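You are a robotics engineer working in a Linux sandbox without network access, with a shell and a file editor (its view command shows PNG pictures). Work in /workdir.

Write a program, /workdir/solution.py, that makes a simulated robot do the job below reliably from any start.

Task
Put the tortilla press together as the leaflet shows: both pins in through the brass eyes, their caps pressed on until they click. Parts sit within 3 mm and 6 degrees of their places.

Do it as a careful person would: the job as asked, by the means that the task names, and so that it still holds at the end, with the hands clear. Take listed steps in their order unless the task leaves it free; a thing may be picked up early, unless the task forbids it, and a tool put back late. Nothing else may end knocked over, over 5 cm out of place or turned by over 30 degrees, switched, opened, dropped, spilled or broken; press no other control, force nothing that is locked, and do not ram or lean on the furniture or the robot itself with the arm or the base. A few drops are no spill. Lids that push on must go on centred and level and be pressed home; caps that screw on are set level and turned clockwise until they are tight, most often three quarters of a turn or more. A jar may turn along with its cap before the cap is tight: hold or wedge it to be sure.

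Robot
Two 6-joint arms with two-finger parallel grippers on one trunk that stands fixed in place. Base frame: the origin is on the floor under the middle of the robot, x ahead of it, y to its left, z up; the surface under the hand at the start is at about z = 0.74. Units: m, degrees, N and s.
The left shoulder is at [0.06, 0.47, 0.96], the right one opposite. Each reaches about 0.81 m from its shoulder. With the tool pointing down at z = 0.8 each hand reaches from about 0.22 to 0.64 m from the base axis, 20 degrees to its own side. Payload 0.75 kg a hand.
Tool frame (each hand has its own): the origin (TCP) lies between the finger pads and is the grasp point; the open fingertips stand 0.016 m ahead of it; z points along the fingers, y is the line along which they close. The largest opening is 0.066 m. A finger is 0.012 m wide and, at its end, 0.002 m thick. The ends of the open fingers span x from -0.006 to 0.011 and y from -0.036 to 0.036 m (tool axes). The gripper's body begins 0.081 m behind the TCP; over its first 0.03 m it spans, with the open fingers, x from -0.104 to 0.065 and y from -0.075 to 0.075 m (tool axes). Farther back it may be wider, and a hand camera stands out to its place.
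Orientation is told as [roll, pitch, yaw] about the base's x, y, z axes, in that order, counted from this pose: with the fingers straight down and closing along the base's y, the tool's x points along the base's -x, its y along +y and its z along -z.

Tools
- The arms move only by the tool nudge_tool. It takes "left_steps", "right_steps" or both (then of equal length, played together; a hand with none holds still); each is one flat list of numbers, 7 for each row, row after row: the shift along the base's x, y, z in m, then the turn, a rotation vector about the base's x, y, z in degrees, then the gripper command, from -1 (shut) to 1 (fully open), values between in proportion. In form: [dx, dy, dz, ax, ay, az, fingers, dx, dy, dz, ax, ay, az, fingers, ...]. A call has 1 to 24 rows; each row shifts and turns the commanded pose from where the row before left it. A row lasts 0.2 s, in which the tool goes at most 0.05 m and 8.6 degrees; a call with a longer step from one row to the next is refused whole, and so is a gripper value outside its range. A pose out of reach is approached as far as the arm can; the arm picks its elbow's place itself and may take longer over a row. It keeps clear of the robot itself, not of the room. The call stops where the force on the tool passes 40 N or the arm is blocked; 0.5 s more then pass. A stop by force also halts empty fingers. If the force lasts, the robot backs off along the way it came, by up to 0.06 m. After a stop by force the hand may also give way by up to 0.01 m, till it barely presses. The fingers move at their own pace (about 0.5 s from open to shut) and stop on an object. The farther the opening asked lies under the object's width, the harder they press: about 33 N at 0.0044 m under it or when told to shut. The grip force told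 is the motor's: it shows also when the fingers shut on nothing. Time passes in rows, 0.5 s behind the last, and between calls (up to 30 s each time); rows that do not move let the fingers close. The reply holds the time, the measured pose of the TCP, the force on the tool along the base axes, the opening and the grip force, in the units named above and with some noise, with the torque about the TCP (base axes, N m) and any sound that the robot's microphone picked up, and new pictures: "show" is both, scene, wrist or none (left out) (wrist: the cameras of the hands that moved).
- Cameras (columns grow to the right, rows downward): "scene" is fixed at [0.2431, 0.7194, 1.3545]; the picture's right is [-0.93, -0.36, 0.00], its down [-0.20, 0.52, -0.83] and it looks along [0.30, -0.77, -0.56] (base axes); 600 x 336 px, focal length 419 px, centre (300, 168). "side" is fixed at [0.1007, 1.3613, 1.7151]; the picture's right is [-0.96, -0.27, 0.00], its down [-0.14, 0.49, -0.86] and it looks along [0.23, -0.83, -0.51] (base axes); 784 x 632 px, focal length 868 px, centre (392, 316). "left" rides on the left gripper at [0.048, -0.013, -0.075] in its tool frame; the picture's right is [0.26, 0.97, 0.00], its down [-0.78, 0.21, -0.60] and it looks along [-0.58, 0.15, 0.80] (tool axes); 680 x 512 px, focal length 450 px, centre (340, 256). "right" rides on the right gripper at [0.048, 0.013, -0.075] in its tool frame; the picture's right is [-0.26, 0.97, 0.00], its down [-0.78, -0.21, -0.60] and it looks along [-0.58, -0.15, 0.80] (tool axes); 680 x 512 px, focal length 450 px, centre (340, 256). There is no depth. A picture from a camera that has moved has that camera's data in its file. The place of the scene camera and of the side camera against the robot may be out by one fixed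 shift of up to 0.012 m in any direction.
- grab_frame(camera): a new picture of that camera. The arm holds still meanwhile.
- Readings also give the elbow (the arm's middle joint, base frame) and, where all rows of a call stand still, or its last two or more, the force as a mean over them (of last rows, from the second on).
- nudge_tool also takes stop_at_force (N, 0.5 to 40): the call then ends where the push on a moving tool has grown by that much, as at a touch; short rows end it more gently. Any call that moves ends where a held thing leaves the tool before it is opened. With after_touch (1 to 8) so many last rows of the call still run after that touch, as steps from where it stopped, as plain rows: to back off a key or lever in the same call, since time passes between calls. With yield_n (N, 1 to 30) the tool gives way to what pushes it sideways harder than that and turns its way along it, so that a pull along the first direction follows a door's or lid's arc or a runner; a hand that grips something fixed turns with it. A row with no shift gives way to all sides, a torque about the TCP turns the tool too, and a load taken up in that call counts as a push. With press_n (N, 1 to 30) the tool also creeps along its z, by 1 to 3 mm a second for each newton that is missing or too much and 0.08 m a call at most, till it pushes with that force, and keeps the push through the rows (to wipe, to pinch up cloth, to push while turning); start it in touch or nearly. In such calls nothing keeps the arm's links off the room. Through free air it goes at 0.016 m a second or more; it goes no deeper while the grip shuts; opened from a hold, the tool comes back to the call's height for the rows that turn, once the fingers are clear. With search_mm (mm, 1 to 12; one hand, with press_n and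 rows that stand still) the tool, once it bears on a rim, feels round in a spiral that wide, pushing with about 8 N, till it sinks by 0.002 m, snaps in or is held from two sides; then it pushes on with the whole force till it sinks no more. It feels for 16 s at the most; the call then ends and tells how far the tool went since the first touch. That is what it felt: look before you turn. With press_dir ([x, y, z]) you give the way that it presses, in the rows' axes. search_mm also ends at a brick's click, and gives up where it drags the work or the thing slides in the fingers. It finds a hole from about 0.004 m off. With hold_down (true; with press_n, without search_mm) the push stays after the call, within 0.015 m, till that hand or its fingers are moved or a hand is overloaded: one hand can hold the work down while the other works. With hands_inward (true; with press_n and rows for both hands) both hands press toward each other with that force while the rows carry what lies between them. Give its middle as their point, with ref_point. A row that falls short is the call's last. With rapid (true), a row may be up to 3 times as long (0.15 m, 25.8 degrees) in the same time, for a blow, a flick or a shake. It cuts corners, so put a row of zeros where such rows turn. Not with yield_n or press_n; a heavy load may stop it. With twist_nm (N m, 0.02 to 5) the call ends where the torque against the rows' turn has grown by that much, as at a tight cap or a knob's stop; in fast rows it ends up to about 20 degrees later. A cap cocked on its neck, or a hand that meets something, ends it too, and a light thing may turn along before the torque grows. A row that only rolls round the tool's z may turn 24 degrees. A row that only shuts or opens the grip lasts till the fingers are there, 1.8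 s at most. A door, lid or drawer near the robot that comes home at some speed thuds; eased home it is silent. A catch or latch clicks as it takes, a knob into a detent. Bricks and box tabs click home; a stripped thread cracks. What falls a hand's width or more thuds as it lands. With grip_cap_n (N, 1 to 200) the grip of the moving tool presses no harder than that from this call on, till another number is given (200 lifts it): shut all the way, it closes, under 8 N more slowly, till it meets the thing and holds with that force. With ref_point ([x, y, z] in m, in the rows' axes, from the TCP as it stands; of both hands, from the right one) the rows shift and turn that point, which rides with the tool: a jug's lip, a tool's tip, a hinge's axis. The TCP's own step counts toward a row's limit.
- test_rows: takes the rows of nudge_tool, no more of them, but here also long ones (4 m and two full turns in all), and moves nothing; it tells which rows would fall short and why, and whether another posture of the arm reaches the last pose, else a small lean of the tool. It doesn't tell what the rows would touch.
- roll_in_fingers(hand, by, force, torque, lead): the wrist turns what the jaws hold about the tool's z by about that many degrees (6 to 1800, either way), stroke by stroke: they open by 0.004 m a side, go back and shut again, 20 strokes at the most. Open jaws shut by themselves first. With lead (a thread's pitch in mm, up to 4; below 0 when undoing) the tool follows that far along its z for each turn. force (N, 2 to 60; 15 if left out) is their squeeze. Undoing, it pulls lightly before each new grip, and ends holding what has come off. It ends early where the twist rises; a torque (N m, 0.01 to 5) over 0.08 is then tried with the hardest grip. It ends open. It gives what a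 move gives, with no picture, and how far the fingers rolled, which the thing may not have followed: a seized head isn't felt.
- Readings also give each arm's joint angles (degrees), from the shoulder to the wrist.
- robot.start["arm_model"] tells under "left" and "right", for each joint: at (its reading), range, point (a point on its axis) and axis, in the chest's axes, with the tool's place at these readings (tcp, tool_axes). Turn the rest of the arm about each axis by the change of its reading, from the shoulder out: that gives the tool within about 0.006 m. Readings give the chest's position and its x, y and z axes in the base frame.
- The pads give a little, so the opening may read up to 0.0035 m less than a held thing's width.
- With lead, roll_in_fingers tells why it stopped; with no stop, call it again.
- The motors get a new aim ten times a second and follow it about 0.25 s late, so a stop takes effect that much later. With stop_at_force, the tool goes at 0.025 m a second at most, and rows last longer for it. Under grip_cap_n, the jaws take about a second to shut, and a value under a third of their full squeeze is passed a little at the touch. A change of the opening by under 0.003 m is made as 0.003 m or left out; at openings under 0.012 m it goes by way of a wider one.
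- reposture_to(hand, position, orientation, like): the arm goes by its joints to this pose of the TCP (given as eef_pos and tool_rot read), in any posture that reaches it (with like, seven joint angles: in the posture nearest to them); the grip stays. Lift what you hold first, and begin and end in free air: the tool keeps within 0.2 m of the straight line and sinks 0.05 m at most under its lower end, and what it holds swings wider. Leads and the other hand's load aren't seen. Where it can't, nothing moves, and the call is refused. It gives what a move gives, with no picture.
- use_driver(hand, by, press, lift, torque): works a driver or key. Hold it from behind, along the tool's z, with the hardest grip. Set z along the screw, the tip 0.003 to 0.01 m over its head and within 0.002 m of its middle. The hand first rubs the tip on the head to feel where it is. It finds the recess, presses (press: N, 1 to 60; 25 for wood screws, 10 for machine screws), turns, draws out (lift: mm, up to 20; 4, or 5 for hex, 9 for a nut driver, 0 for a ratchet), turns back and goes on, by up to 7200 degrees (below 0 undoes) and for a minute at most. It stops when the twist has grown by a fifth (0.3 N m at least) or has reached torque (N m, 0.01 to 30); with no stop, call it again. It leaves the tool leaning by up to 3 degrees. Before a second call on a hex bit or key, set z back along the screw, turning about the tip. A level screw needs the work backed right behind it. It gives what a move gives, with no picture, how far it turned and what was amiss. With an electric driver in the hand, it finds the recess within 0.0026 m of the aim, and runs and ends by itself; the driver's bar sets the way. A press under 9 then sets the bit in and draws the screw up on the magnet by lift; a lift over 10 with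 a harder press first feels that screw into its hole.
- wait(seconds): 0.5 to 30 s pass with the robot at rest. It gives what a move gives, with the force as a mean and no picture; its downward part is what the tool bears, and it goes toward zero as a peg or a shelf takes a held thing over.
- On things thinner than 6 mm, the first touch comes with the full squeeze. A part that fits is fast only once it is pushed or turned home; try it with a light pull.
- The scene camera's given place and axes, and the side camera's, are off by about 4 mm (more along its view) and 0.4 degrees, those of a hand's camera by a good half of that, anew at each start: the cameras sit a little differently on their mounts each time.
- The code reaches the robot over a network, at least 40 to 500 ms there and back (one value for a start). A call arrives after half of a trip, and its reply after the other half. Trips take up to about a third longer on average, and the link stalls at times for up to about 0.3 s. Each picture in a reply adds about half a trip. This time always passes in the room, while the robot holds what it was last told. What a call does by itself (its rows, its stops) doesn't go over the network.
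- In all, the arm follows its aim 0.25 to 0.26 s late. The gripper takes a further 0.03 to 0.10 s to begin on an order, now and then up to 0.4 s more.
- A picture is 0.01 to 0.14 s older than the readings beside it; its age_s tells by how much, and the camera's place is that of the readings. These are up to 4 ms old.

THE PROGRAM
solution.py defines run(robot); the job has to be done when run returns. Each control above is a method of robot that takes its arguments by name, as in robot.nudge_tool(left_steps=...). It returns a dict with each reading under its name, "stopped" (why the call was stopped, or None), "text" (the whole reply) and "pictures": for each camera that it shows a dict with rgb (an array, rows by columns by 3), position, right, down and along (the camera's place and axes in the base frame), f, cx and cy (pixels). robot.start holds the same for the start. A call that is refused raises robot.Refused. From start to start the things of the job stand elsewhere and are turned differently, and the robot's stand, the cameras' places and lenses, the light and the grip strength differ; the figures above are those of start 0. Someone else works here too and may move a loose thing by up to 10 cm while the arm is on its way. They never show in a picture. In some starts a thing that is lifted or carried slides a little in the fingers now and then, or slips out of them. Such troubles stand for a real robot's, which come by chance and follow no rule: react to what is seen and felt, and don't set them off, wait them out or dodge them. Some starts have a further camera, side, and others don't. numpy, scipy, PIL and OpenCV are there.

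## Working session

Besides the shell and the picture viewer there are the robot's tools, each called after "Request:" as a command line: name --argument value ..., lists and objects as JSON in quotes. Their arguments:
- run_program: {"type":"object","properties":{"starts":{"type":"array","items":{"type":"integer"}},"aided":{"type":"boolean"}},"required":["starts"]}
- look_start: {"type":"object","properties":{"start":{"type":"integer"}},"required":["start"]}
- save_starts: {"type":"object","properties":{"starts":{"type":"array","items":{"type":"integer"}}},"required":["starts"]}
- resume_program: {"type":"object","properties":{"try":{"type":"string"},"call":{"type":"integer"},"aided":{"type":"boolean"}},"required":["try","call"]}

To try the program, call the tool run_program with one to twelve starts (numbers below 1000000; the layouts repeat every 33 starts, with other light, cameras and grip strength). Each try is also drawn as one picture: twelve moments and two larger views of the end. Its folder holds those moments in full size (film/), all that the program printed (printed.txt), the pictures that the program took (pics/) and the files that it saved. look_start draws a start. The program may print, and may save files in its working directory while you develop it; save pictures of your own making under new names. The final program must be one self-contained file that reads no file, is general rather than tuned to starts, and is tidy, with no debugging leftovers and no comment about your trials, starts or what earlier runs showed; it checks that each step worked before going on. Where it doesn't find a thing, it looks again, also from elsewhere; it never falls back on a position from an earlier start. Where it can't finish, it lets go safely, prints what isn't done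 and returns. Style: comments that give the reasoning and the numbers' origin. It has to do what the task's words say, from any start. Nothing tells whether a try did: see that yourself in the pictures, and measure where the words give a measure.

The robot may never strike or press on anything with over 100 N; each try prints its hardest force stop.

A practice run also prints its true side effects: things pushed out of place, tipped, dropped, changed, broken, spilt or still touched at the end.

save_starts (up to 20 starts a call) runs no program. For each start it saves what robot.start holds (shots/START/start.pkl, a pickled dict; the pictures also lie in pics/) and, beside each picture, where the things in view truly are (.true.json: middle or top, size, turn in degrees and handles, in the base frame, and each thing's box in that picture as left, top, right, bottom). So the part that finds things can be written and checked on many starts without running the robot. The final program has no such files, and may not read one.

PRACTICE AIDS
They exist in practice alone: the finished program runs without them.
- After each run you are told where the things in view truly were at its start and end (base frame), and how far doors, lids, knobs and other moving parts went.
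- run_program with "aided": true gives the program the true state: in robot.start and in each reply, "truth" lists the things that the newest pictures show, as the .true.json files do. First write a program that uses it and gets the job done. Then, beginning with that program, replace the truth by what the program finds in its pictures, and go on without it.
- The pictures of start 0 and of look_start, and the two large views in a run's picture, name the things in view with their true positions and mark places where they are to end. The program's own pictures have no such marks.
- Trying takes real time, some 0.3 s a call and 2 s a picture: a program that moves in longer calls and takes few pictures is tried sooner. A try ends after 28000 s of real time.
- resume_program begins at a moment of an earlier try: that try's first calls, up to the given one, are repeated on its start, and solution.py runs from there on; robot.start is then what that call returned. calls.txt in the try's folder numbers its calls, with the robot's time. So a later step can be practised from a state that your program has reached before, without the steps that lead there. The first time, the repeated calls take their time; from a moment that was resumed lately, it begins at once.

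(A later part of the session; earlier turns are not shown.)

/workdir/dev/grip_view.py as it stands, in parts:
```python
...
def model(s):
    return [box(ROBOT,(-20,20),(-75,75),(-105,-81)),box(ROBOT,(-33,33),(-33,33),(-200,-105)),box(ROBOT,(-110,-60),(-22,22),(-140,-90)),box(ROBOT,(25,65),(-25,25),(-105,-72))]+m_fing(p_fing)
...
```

View /workdir/tmp/m1.png

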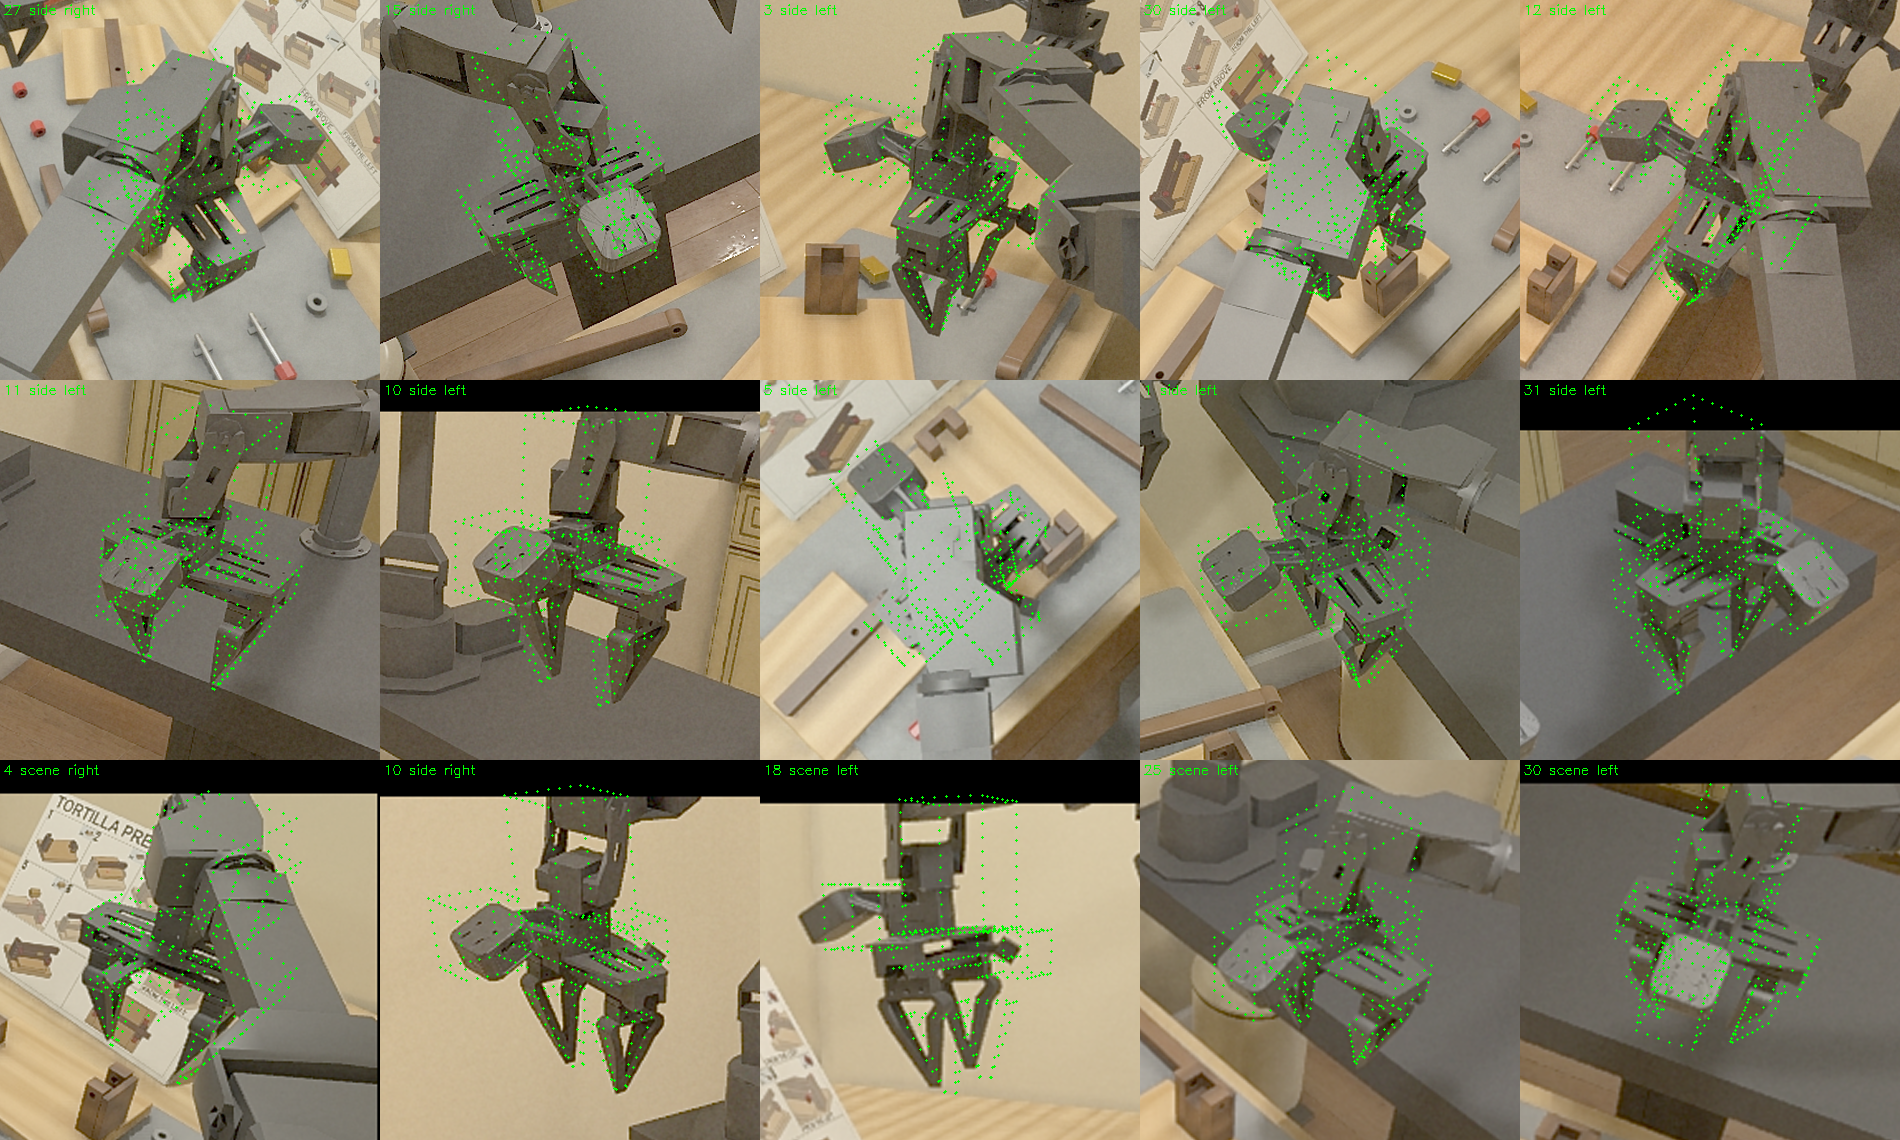

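```bash
cd /workdir && cat > src/10_geom.py <<'E'
"""Puts the tortilla press together in the leaflet's order: top plate, hinge pin, its cap, wear
block, lever, lever pin, its cap.

The arms' readings are degrees off, and the fits have about a millimetre of play. So the edges of
small models of the parts are fitted to the pictures, and one Kalman filter learns from these fits
both where the parts are and how each arm errs. Every placing is aimed with the held part and its
seat in the same picture, and is looked at again afterwards.

Lengths are in mm and angles in degrees; only the calls to the robot use metres. A pose is a 4 x 4
matrix. A twist is a shift followed by a rotation vector.
"""
import functools
import itertools

import cv2
import numpy as np
from scipy.spatial.transform import Rotation

# ---------------------------------------------------------------------------------- geometry

RAD = np.pi / 180
X, Y, Z = np.eye(3)


def unit(v):
    v = np.asarray(v, float)
    return v / np.maximum(np.linalg.norm(v, axis=-1, keepdims=True), 1e-12)


def length(v):
    return np.linalg.norm(v, axis=-1)


def wrap(angle):
    return (angle + 180) % 360 - 180


def angle_between(a, b):
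    return np.arccos(np.clip((unit(a) * unit(b)).sum(-1), -1, 1)) / RAD


def grid(*axes):
    """Every combination of the given values, one to a row."""
    return np.stack(np.meshgrid(*axes, indexing="ij"), -1).reshape(-1, len(axes))


def pose(rotation, position=(0, 0, 0)):
    """Like the next five functions, this works on stacks as well."""
    rotation, position = np.asarray(rotation), np.asarray(position)
    T = np.zeros(np.broadcast_shapes(rotation.shape[:-2], position.shape[:-1]) + (4, 4))
    T[..., :3, :3], T[..., :3, 3], T[..., 3, 3] = rotation, position, 1
    return T


def shift(x=0.0, y=0.0, z=0.0):
    return pose(np.eye(3), np.stack(np.broadcast_arrays(x, y, z), -1))


def turn(axis, angle):
    """The pose that turns about the axis 'x', 'y' or 'z'."""
    i, j = {"x": (1, 2), "y": (2, 0), "z": (0, 1)}[axis]
    angle = np.asarray(angle) * RAD
    T = np.zeros(angle.shape + (4, 4)) + np.eye(4)
    T[..., i, i] = T[..., j, j] = np.cos(angle)
    T[..., j, i], T[..., i, j] = np.sin(angle), -np.sin(angle)
    return T


def inverse(T):
    back = T[..., :3, :3].swapaxes(-1, -2)
    return pose(back, -(back @ T[..., :3, 3:])[..., 0])


def apply(T, points):
    points = np.asarray(points, float)
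    return points @ T[..., :3, :3].swapaxes(-1, -2) + (T[..., None, :3, 3] if points.ndim > 1 else T[..., :3, 3])


def yaw_of(T):
    return np.arctan2(T[..., 1, 0], T[..., 0, 0]) / RAD


def twist_pose(twist, about=(0, 0, 0)):
    """The pose that turns by the twist about the given point and then shifts."""
    twist = np.asarray(twist, float)
    R = cv2.Rodrigues(twist[3:] * RAD)[0]
    return pose(R, twist[:3] + about - R @ about)


def twist_of(T):
    return np.r_[T[:3, 3], Rotation.from_matrix(T[:3, :3]).as_rotvec() / RAD]


def difference(A, B):
    """The shift and the turn, in the outer axes, that take pose B to pose A."""
    return np.r_[A[:3, 3] - B[:3, 3], twist_of(A @ inverse(B))[3:]]


def between(A, B, share):
    return twist_pose(difference(B, A) * share, A[:3, 3]) @ A


def aligned(T, own, wanted, about=(0, 0, 0)):
    """T after the least turn about its point `about` that lays its direction `own` along `wanted`."""
    now = T[:3, :3] @ own
    return twist_pose(np.r_[0, 0, 0, unit(np.cross(now, wanted)) * angle_between(now, wanted)], apply(T, about)) @ T


def adjoint(T):
    """Takes a twist told in the frame T to the same motion told in the outer frame."""
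    x, y, z = T[:3, 3] * RAD
    A = np.zeros((6, 6))
    A[:3, :3] = A[3:, 3:] = T[:3, :3]
    A[:3, 3:] = np.array([[0, -z, y], [z, 0, -x], [-y, x, 0]]) @ T[:3, :3]
    return A


WOOD, WALNUT, RED, BRASS, STEEL, GREY, PAPER, HOLE, ROBOT, UNKNOWN = range(10)


class Solid:
    """A convex body of one colour between two parallel rings of corners; a mark is only painted on.

    Each row of `edges` holds a piece's two ends, the normals of the two faces that meet there, the
    radius it is rounded with, and whether it only stands for a smooth surface.
    """

    def __init__(self, colour, a, b, bevel=0.0, mark=False):
        self.a, self.b = a, b = np.array(a, float), np.array(b, float)
        self.colour, self.bevel, self.mark = colour, bevel, mark
        self.centre = (a + b).mean(0) / 2
        self.radius = length(np.vstack([a, b]) - self.centre).max()
        sides = unit(np.cross(np.roll(a, -1, 0) - a, b - a))
        sides *= np.sign(((a - self.centre) * sides).sum(1))[:, None]
        axis = unit(np.cross(a[1] - a[0], a[2] - a[0]))
        axis *= np.sign(axis @ (b[0] - a[0]))
        self.normals = np.vstack([sides, -axis, axis])
        self.offsets = np.r_[(sides * a).sum(1), -axis @ a[0], axis @ b[0]]

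    @functools.cached_property
    def edges(self):
        a, b, sides, axis = self.a, self.b, self.normals[:-2], self.normals[-1]
        rows = []
        for i in range(len(a)):
            lines = [(b[i - 1], b[i], axis if self.mark else sides[i - 1], axis, False)]
            if not self.mark:
                lines += [(a[i - 1], a[i], sides[i - 1], -axis, False),
                          (a[i], b[i], sides[i], sides[i - 1], len(a) > 8)]
            for p, q, n1, n2, smooth in lines:
                ends = np.linspace(p, q, int(length(q - p) / max(10, self.radius / 12)) + 2)
                rows += [[*u, *v, *n1, *n2, self.bevel, smooth] for u, v in zip(ends, ends[1:])]
        return np.array(rows)

    @functools.cached_property
    def skin(self):
        """Points over the surface, nearer together than the thinnest part is wide."""
        def spaced(p, q):
            return np.linspace(p, q, int(length(q - p).max() / 16) + 2)
        if len(self.a) > 4:
            ends = [ring[::len(ring) // 8] for ring in (self.a, self.b)]
            return spaced(*ends).reshape(-1, 3)
        rails = spaced(self.a, self.b).swapaxes(0, 1)
        cloud = spaced(spaced(rails[0], rails[1]), spaced(rails[3], rails[2]))
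        outer = np.ones(cloud.shape[:3], bool)
        outer[1:-1, 1:-1, 1:-1] = False
        return cloud[outer]


def box(colour, xs, ys, zs, bevel=0.0, top=None):
    """A box from its three spans; `top` gives other x and y spans for its second end."""
    def ring(x, y, z):
        return [(x[0], y[0], z), (x[1], y[0], z), (x[1], y[1], z), (x[0], y[1], z)]
    return Solid(colour, ring(xs, ys, zs[0]), ring(*(top or (xs, ys)), zs[1]), bevel)


def rod(colour, axis, span, radius, at=(0, 0), sides=24, end_radius=None, mark=False):
    """A cylinder or cone along an axis. With eight sides the radius is that of the flats."""
    angles = (np.arange(sides) + 0.5) * 2 * np.pi / sides
    outward = np.c_[np.cos(angles), np.sin(angles)] / np.cos(np.pi / sides) ** (1 if sides == 8 else 0.6)
    rings = [np.insert(at + r * outward, "xyz".index(axis), end, 1)
             for r, end in zip((radius, end_radius or radius), span)]
    return Solid(colour, *rings, mark=mark)


def hole(axis, level, facing, radius, at=(0, 0)):
    """The mouth of a hole, as a dark disc on a face."""
    return rod(HOLE, axis, (level, level + 0.02 * facing), radius, at, mark=True)


def skin_of(solids):
    return np.vstack([solid.skin for solid in solids if not solid.mark])


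def gap(points, bodies, limit=40.0):
    """The least distance, up to the limit, from each set of points to bodies given as (solids, pose)."""
    flat = points.reshape(-1, 3).astype(np.float32)
    squares = (flat * flat).sum(1)
    least = np.full(len(flat), limit, np.float32)
    for solids, T in bodies:
        for solid in solids:
            if not solid.mark:
                centre = apply(T, solid.centre).astype(np.float32)
                near = np.nonzero(squares - flat @ (2 * centre) < (solid.radius + limit) ** 2 - centre @ centre)[0]
                normals = (solid.normals @ T[:3, :3].T).astype(np.float32)
                beyond = normals @ flat[near].T - (solid.offsets + normals @ T[:3, 3]).astype(np.float32)[:, None]
                least[near] = np.minimum(least[near], beyond.max(0))
    return least.reshape(points.shape[:-1]).min(-1)


def cast(bodies, rays):
    """Distance, colour and normal of what each ray from the origin meets first."""
    distance = np.full(len(rays), np.inf)
    colour = np.full(len(rays), UNKNOWN)
    normal = np.zeros((len(rays), 3))
    for solids, T in bodies:
        eye, local = inverse(T)[:3, 3], rays @ T[:3, :3]
        for solid in solids:
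            to = solid.centre - eye
            near = np.nonzero(to @ to - np.maximum(local @ to, 0) ** 2 < solid.radius ** 2)[0]
            if not len(near):
                continue
            slope = solid.normals @ local[near].T + 1e-12
            crossing = (solid.offsets - solid.normals @ eye)[:, None] / slope
            entries = np.where(slope < 0, crossing, -np.inf)
            entry = entries.max(0)
            hit = (entry > 0) & (entry < np.where(slope > 0, crossing, np.inf).min(0)) & (entry < distance[near])
            distance[near[hit]], colour[near[hit]] = entry[hit], solid.colour
            normal[near[hit]] = solid.normals[entries[:, hit].argmax(0)] @ T[:3, :3].T
    return distance, colour, normal


E
cat > src/20_models.py <<'E'
# ------------------------------------------------------------------------------------ models
# The sizes are the kit's and the robot's own, measured on close pictures.

TABLE, BOARD = 740.0, 752.0
HINGE = shift(0, 104, 52)             # the two bores in the base's frame; the brass eyes are at +x
FULCRUM = shift(0, -100, 93.2)
SOCKET = shift(0, -53.5, 40)          # the peg hole in the top plate's frame
CHEEK = 31.0                          # a fork's outer faces, from its middle
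TIP = -84.0                           # a pin's tip, from the middle of its head


def fork(bore, half, wall, wall_top):
    y, z = at = bore[1:3, 3]
    return [box(WALNUT, (13, CHEEK), (y - half, y + half), (24, z + half), 1),
            box(WALNUT, (-CHEEK, -13), (y - half, y + half), (24, z + half), 1),
            box(WALNUT, (-CHEEK, CHEEK), wall, (24, wall_top), 1),
            rod(BRASS, "x", (CHEEK, CHEEK + 0.3), 11.6, at, mark=True), hole("x", CHEEK + 0.3, 1, 4.8, at),
            hole("x", 13, -1, 4.6, at), hole("x", -13, 1, 4.6, at), hole("x", -CHEEK, -1, 4.6, at)]


MODELS = {
    # The board carries a ring for the block and a rest for each pin.
    "board": [box(GREY, (-340, 340), (-165, 165), (0, 12), 2), rod(GREY, "z", (12, 24), 11, (230, 111)),
              box(GREY, (233, 241), (15, 35), (12, 18)), box(GREY, (233, 241), (-60, -40), (12, 18))],
    "leaflet": [box(PAPER, (-211, 211), (-95.5, -94), (0, 268), top=((-211, 211), (51.5, 53)))],
    "base": [box(WOOD, (-90, 90), (-125, 125), (2, 24), 2), *fork(HINGE, 12, (116.3, 124.5), 60),
             *fork(FULCRUM, 13, (-122, -113.5), 101.4), box(WALNUT, (-13, 13), (-113, -87), (24, 80.2), 1)],
    # The top plate's origin lies under its bore, the lever's in its bore.
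    "plate": [box(WOOD, (-85, 85), (-188, -19), (0, 16), 2), box(WALNUT, (-12, 12), (-178, 0), (16, 40), 1.2),
              rod(WALNUT, "x", (-12, 12), 11.8, (0, 28)), hole("x", 12, 1, 4.5, (0, 28)),
              hole("x", -12, -1, 4.5, (0, 28)), hole("z", 40, 1, 5.2, SOCKET[:2, 3])],
    "lever": [box(WALNUT, (-12, 12), (7.5, 250), (-13, 13), 3.2), rod(WALNUT, "x", (-12, 12), 12.9),
              hole("x", 12, 1, 4.7), hole("x", -12, -1, 4.7)],
    "block": [box(BRASS, (-12, 12), (-20, 20), (0, 16), 1.6), rod(BRASS, "z", (-12, 0), 4.8)],
    "pin": [rod(RED, "x", (-10, 8), 10, sides=8), rod(RED, "x", (8, 10), 10, sides=8, end_radius=8.3),
            rod(STEEL, "x", (-10, TIP + 2.5), 4), rod(STEEL, "x", (TIP + 2.5, TIP), 4, end_radius=2.5)],
    "cap": [rod(RED, "x", (-8, 10), 10, sides=8), rod(RED, "x", (-8, -10), 10, sides=8, end_radius=8),
            hole("x", 10, 1, 4.2)],
}

# The ways a thing can lie on a level surface, the commonest first.
RESTS = {
    "board": [shift()], "leaflet": [shift()], "base": [shift()], "plate": [shift()],
    "lever": [shift(z=13), shift(z=12) @ turn("y", 90)],
    "block": [shift(z=12), shift(z=12) @ turn("y", 90), shift(z=20) @ turn("x", 90),
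              shift(z=12.4) @ turn("x", 38), shift(z=16) @ turn("x", 180)],
    "pin": [shift(z=10), shift(z=10.9) @ turn("y", -4.8)],
    "cap": [shift(z=10), shift(z=10) @ turn("y", 90), shift(z=10) @ turn("y", -90)],
}

PALM = [box(ROBOT, (-22, 22), (-75, 75), (-102, -81)), rod(ROBOT, "z", (-220, -102), 33, sides=8),
        box(ROBOT, (-104, -55), (-22, 22), (-140, -88)), box(ROBOT, (-55, -22), (-18, 18), (-135, -110)),
        box(ROBOT, (22, 65), (-26, 26), (-102, -72))]


@functools.lru_cache(maxsize=None)
def fingers(width):
    """Two tapering fingers, which pinch at their tips, and the knuckles behind them."""
    def span(side, inner, outer):
        return side * (width / 2 + inner), side * (width / 2 + outer)
    return ([box(ROBOT, (-0.45, 9.5), span(side, 0.1, 2), (16.1, -45), top=((-22, 22), span(side, 6, 28.1)))
             for side in (-1, 1)] +
            [box(ROBOT, (-23, 27), span(side, 4, 30), (-81, -45)) for side in (-1, 1)])


E
cat > src/30_vision.py <<'E'
# ------------------------------------------------------------------------------------ vision

# With r, g, b as logarithms counted from the grey board's, the ranges of brightness r, yellowness
# g - b and redness (r - g) - (g - b) / 3. Shade is yellowish here, and leaves that redness alone.
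COLOURS = {
    WOOD: ((-0.7, 1.2), (0.22, 0.85), (0.05, 0.15)), WALNUT: ((-1.6, 0.15), (0.05, 0.9), (0.11, 0.36)),
    RED: ((-1.4, 1.2), (-0.2, 0.7), (0.42, 3.0)), BRASS: ((-1.2, 1.2), (0.72, 4.0), (-0.8, 0.06)),
    STEEL: ((-1.2, 1.2), (-0.1, 0.45), (-0.04, 0.1)), GREY: ((-1.1, 0.3), (-0.05, 0.2), (-0.025, 0.035)),
    PAPER: ((-0.3, 1.2), (0.0, 0.25), (-0.02, 0.05)), HOLE: ((-4.0, -1.0), (-1.0, 3.0), (-1.0, 2.0)),
    ROBOT: ((-4.0, -0.5), (-0.2, 0.5), (-0.08, 0.16)),
}
COLOUR_SLACK = (0.3, 0.1, 0.04)
BOARD_RGB = np.log([126.0, 119.0, 105.0])


class Picture:
    """One picture, with the measures that fitting needs. Points are told in the camera's frame."""

    def __init__(self, camera, data):
        self.camera = camera
        self.f = data["f"]
        self.middle = np.array([data["cx"], data["cy"]]) - 0.5
        self.rgb = cv2.GaussianBlur(np.asarray(data["rgb"], np.float32), (0, 0), 0.7)
        self.size = np.array(self.rgb.shape[1::-1])
        self.tone = np.log(self.rgb + 20)
        self.logs = np.log(self.rgb + 6)

    @functools.cached_property
    def likeness(self):
        """For each colour and pixel, from 0 to 1, whether the pixel could be of that colour."""
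        r, g, b = cv2.split(self.logs - self.camera.grey.astype(np.float32))
        measures = r, g - b, (r - g) - (g - b) / 3
        maps = np.ones((UNKNOWN + 1,) + r.shape, np.float32)
        for colour, ranges in COLOURS.items():
            for value, (low, high), slack in zip(measures, ranges, COLOUR_SLACK):
                maps[colour] *= np.clip(1 + np.minimum(value - low, high - value) / slack, 0, 1)
        return maps

    def like(self, colour, pixels):
        x, y = (np.clip(pixels[..., i] + 0.5, 0, self.size[i] - 1).astype(np.int32) for i in (0, 1))
        return self.likeness[colour, y, x]

    def project(self, points):
        return self.middle + self.f * points[..., :2] / np.maximum(points[..., 2:], 1.0)

    def rays(self, pixels):
        return unit(np.c_[(pixels - self.middle) / self.f, np.ones(len(pixels))])

    def holds(self, pixels, margin=3):
        x, y = pixels[..., 0], pixels[..., 1]
        return (x >= margin) & (y >= margin) & (x < self.size[0] - margin) & (y < self.size[1] - margin)


def read(image, pixels):
    """An image's values at a two-dimensional array of fractional pixels."""
    return cv2.remap(image, pixels.astype(np.float32), None, cv2.INTER_LINEAR, borderMode=cv2.BORDER_REPLICATE)


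class Outline:
    """Points along those edges of a model that should show in a picture, about 5 px apart."""

    def __init__(self, picture, solids, T, others, spacing=5.0):
        self.picture = picture
        edges = np.vstack([solid.edges for solid in solids])
        eye = inverse(T)[:3, 3]
        view = eye - edges[:, :3]
        front1, front2 = (view * edges[:, 6:9]).sum(1) > 0, (view * edges[:, 9:12]).sum(1) > 0
        start, end = apply(T, edges[:, :3]), apply(T, edges[:, 3:6])
        a, b = picture.project(start), picture.project(end)
        shown = np.where(edges[:, 13] > 0, front1 ^ front2, front1 | front2)
        shown &= (np.minimum(start[:, 2], end[:, 2]) > 15) & (picture.holds(a) | picture.holds(b))
        counts = np.where(shown, np.ceil(length(b - a) / spacing), 0).astype(int)
        row = np.repeat(np.arange(len(edges)), counts)
        share = (np.arange(len(row)) - (np.cumsum(counts) - counts)[row] + 0.5) / counts[row]
        edges, crease = edges[row], (front1 & front2)[row]
        points = edges[:, :3] + share[:, None] * (edges[:, 3:6] - edges[:, :3])
        along = unit((b - a)[row])
        across = np.c_[-along[:, 1], along[:, 0]]
        seen = apply(T, points)
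        pixels = picture.project(seen)

        # What lies on the edge and just beside it tells whether it is hidden, or only a seam.
        sides = np.vstack([pixels + k * across for k in (-1.5, 0, 1.5)])
        distance, colour, normal = (v.reshape(3, len(row), *v.shape[1:])
                                    for v in cast([(solids, T)] + others, picture.rays(sides)))
        alike = colour[0] == colour[2]
        keep = picture.holds(pixels) & (distance[1] > length(seen) - 0.6)
        keep &= ~(alike & (((normal[0] * normal[2]).sum(1) > 0.8) | (colour[0] == UNKNOWN)))
        if solids[0].colour != ROBOT:
            # The robot's model is rough: stay well clear of it.
            robot = [body for body in others if body[0][0].colour == ROBOT]
            around = np.vstack([pixels + 5 * step for step in (across, -across, along, -along)])
            keep &= cast(robot, picture.rays(around))[0].reshape(4, len(row)).min(0) > length(seen) + 3

        # A rounded edge shows where the line of sight grazes it, or else in the middle of its arc.
        n1, n2, sight = edges[:, 6:9], edges[:, 9:12], eye - points
        grazed = unit(n1 * abs((sight * n2).sum(1))[:, None] + n2 * abs((sight * n1).sum(1))[:, None])
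        points = points + edges[:, 12:13] * (np.where(crease[:, None], unit(n1 + n2), grazed) - n1 - n2)
        trust = np.where(crease & (edges[:, 12] > 0.8), 0.15, np.where(alike, 0.4, 1.0))
        self.points, self.across, self.colours = points[keep], across[keep], colour[::2].T[keep]
        self.weights = (trust * length(b - a)[row] / counts[row] / spacing)[keep]

    def motion(self, T):
        """The points' pixels, and how these move with a twist of the model."""
        seen = apply(T, self.points)
        pixels = self.picture.project(seen)
        slopes = (self.picture.f * T[:2, :3] - (pixels - self.picture.middle)[..., None] * T[2, :3])
        slopes /= seen[:, 2, None, None]
        return pixels, np.concatenate([slopes, np.cross(self.points[:, None], slopes) * RAD], -1)

    def evidence(self, pixels, reach, which=slice(None)):
        """From 0 to 1, how much each place looks like its edge, by the pixels that far to either side."""
        picture, step, colours = self.picture, reach * self.across[which], self.colours[which]
        change = read(picture.tone, pixels - step) - read(picture.tone, pixels + step)
        contrast = np.einsum("ijk,ijk->ij", change, change)
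        fitting = (0.15 + 0.85 * picture.like(colours[:, 0], pixels - step)) \
            * (0.15 + 0.85 * picture.like(colours[:, 1], pixels + step))
        # Grain and noise make steps of about a tenth in tone.
        return np.where(picture.holds(pixels, 1), fitting * contrast / (contrast + 0.12 ** 2), 0.3)

    def match(self, pixels, reach):
        """How far across each point the likeliest edge lies, and the evidence for it."""
        offsets = np.arange(-np.ceil(reach) - 1.5, np.ceil(reach) + 1.6, 0.5)
        line = pixels + offsets[:, None, None] * self.across
        along = self.across[:, ::-1] * (1, -1)
        profile = sum(read(self.picture.rgb, line + k * along) for k in (-1.3, 0, 1.3))
        slope = length(profile[2:] - profile[:-2])
        before, here, after = slope[:-2], slope[1:-1], slope[2:]
        evidence = self.evidence(line[2:-2], 1.8) * ((here >= before) & (here > after))
        best = (evidence * here ** 0.25 * np.exp(-(offsets[2:-2, None] / reach) ** 2)).argmax(0), np.arange(len(pixels))
        bend = np.minimum(before - 2 * here + after, -1e-6)[best]
        return offsets[2:-2][best[0]] + np.clip(0.25 * (before - after)[best] / bend, -0.5, 0.5), evidence[best]

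    def scan(self, T, spread):
        """The best few twists on a grid over all that the covariance `spread` lets the picture show."""
        pixels, motion = self.motion(T)
        which = np.searchsorted(np.cumsum(self.weights), (np.arange(80) + 0.5) / 80 * self.weights.sum())
        values, vectors = np.linalg.eigh(spread)
        root = vectors * np.sqrt(np.maximum(values, 0))
        moves = np.einsum("ij,ijk->ik", self.across[which], motion[which]) @ root
        _, sizes, modes = np.linalg.svd(moves / np.sqrt(len(which)), full_matrices=False)
        step = 3.0
        while np.prod(2 * np.round(3 * sizes / step) + 1) > 20000:
            step *= 1.15
        counts = np.round(3 * sizes / step)
        trials = grid(*(np.arange(-n, n + 1) for n in counts))
        sigmas = trials * step / np.maximum(sizes, 1e-6)
        trials, sigmas = trials[length(sigmas) < 3.8], sigmas[length(sigmas) < 3.8]
        twists = sigmas @ modes @ root.T
        moved = pixels[which] + (twists @ motion[which].reshape(-1, 6).T).reshape(len(twists), -1, 2)
        scores = self.evidence(moved, 0.5 + 0.6 * step, which).mean(1) - 0.004 * length(sigmas) ** 2
        found, least = [], 0.85 * scores.max()
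        while len(found) < 3 and scores.max() >= least:
            found.append(twists[scores.argmax()])
            scores[length(trials - trials[scores.argmax()]) < 2.3] = -1
        return found, step


class Fit:
    """The pose in the camera's frame at which a model best matches a picture.

    The prior is the pose T with the covariance `spread` of a twist in the model's own frame; the
    first, coarse search goes over `search` if that is given. The outline's `size` in points tells
    how much of the model is in view, and `quality` how well it matches, from 0 to 1.
    """

    def __init__(self, picture, solids, T, spread, others, search=None):
        self.picture, self.solids, self.prior, self.others = picture, solids, T, others
        self.firmness = np.linalg.inv(spread + 1e-6 * np.eye(6))
        outline = Outline(picture, solids, T, others)
        self.pose, self.size, self.quality = T, outline.weights.sum(), 0.0
        if self.size < 3:
            return
        twists, step = outline.scan(T, spread if search is None else search)
        tries = [self.refine(outline, T @ twist_pose(twist), (1.6 * step, step, 3)) for twist in twists]
        T = max(tries, key=lambda found: found[1])[0]
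        for reaches in ((4, 3, 2), (2, 1.5)):
            outline = Outline(picture, solids, T, others)
            if outline.weights.sum() < 3:
                return
            T, support, self.information, self.pull = self.refine(outline, T, reaches)
        self.pose, self.size = T, outline.weights.sum()
        self.quality = support * self.agreement()

    def refine(self, outline, T, reaches):
        """Gauss-Newton steps toward the edges found within ever smaller reaches (px)."""
        for reach in reaches:
            pixels, motion = outline.motion(T)
            rows = np.einsum("ij,ijk->ik", outline.across, motion)
            offsets, evidence = outline.match(pixels, reach)
            done, step = twist_of(inverse(self.prior) @ T), np.zeros(6)
            for scale in (reach, reach / 2, reach / 3):
                # An edge is found to about 0.6 px; one far from the rest counts for less.
                weights = outline.weights * evidence / (1 + ((offsets - rows @ step) / scale) ** 2) / 0.6 ** 2
                information = rows.T @ (rows * weights[:, None])
                pull = rows.T @ (weights * offsets) + information @ done
                step = np.linalg.solve(information + self.firmness, pull) - done
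            T = T @ twist_pose(step)
        support = np.average(evidence * np.exp(-((offsets - rows @ step) / 1.6) ** 2), weights=outline.weights)
        return T, support, information, pull

    def agreement(self):
        """How well the colours inside the outline suit the model; a small patch counts for more than its area."""
        corners = self.picture.project(apply(self.pose, np.vstack([[*s.a, *s.b] for s in self.solids])))
        low, high = np.clip([corners.min(0), corners.max(0)], 0, self.picture.size - 1)
        pixels = grid(*np.linspace(low, high, 36).T)
        rays = self.picture.rays(pixels)
        distance, colour, _ = cast([(self.solids, self.pose)], rays)
        shown = distance < cast(self.others, rays)[0]
        if not shown.any():
            return 0.0
        weights = np.bincount(colour[shown])[colour[shown]] ** -0.5
        return np.average(self.picture.like(colour[shown], pixels[shown]), weights=weights)


@functools.lru_cache(maxsize=None)
def top_view(kind, rest):
    """Points on top of a resting thing, by colour; under UNKNOWN, points on the ground around it."""
    skin = apply(RESTS[kind][rest], skin_of(MODELS[kind]))
    low, high = skin.min(0)[:2], skin.max(0)[:2]
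    eye = np.array([0, 0, 1e5])
    rays = unit(grid(*np.linspace(low + 3, high - 3, 31).T, [0]) - eye)
    distance, colour, _ = cast([(MODELS[kind], shift(*-eye) @ RESTS[kind][rest])], rays)
    groups = {c: eye + rays[colour == c] * distance[colour == c, None] for c in set(colour) - {UNKNOWN, HOLE}}
    groups = {c: np.random.default_rng(0).permutation(points)[:40] for c, points in groups.items()}
    margin = 7 + 0.02 * (high - low).min()
    rim = np.ones((7, 7), bool)
    rim[1:-1, 1:-1] = False
    return {**groups, UNKNOWN: grid(*np.linspace(low - margin, high + margin, 7).T, [0])[rim.ravel()]}


def rank_by_colour(picture, kind, rest, places, count):
    """Of the places where a thing might rest, the few unlike ones where the picture has its colours."""
    groups, main = top_view(kind, rest), MODELS[kind][0].colour
    seen, scores = inverse(picture.camera.pose) @ places, np.ones(len(places))
    for colour, points in groups.items():
        for part in np.array_split(np.nonzero(scores > 0.2)[0], 1 + len(places) // 5000):
            pixels = picture.project(apply(seen[part], points))
            like = 1 - 0.8 * picture.like(main, pixels) if colour == UNKNOWN else picture.like(colour, pixels)
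            scores[part] *= np.where(picture.holds(pixels), like, 0.5).mean(1)
    corners = apply(places, groups[UNKNOWN][[0, -1]])
    apart = 8 + 0.1 * length(groups[UNKNOWN][0] - groups[UNKNOWN][-1])
    found, least = [], max(0.15, 0.6 * scores.max(initial=0))
    while len(found) < count and scores.max(initial=0) > least:
        best = scores.argmax()
        found.append((scores[best], places[best] @ RESTS[kind][rest]))
        scores[length(corners - corners[best]).max(1) < apart] = 0
    return found


E
```

```text
(no output)
```

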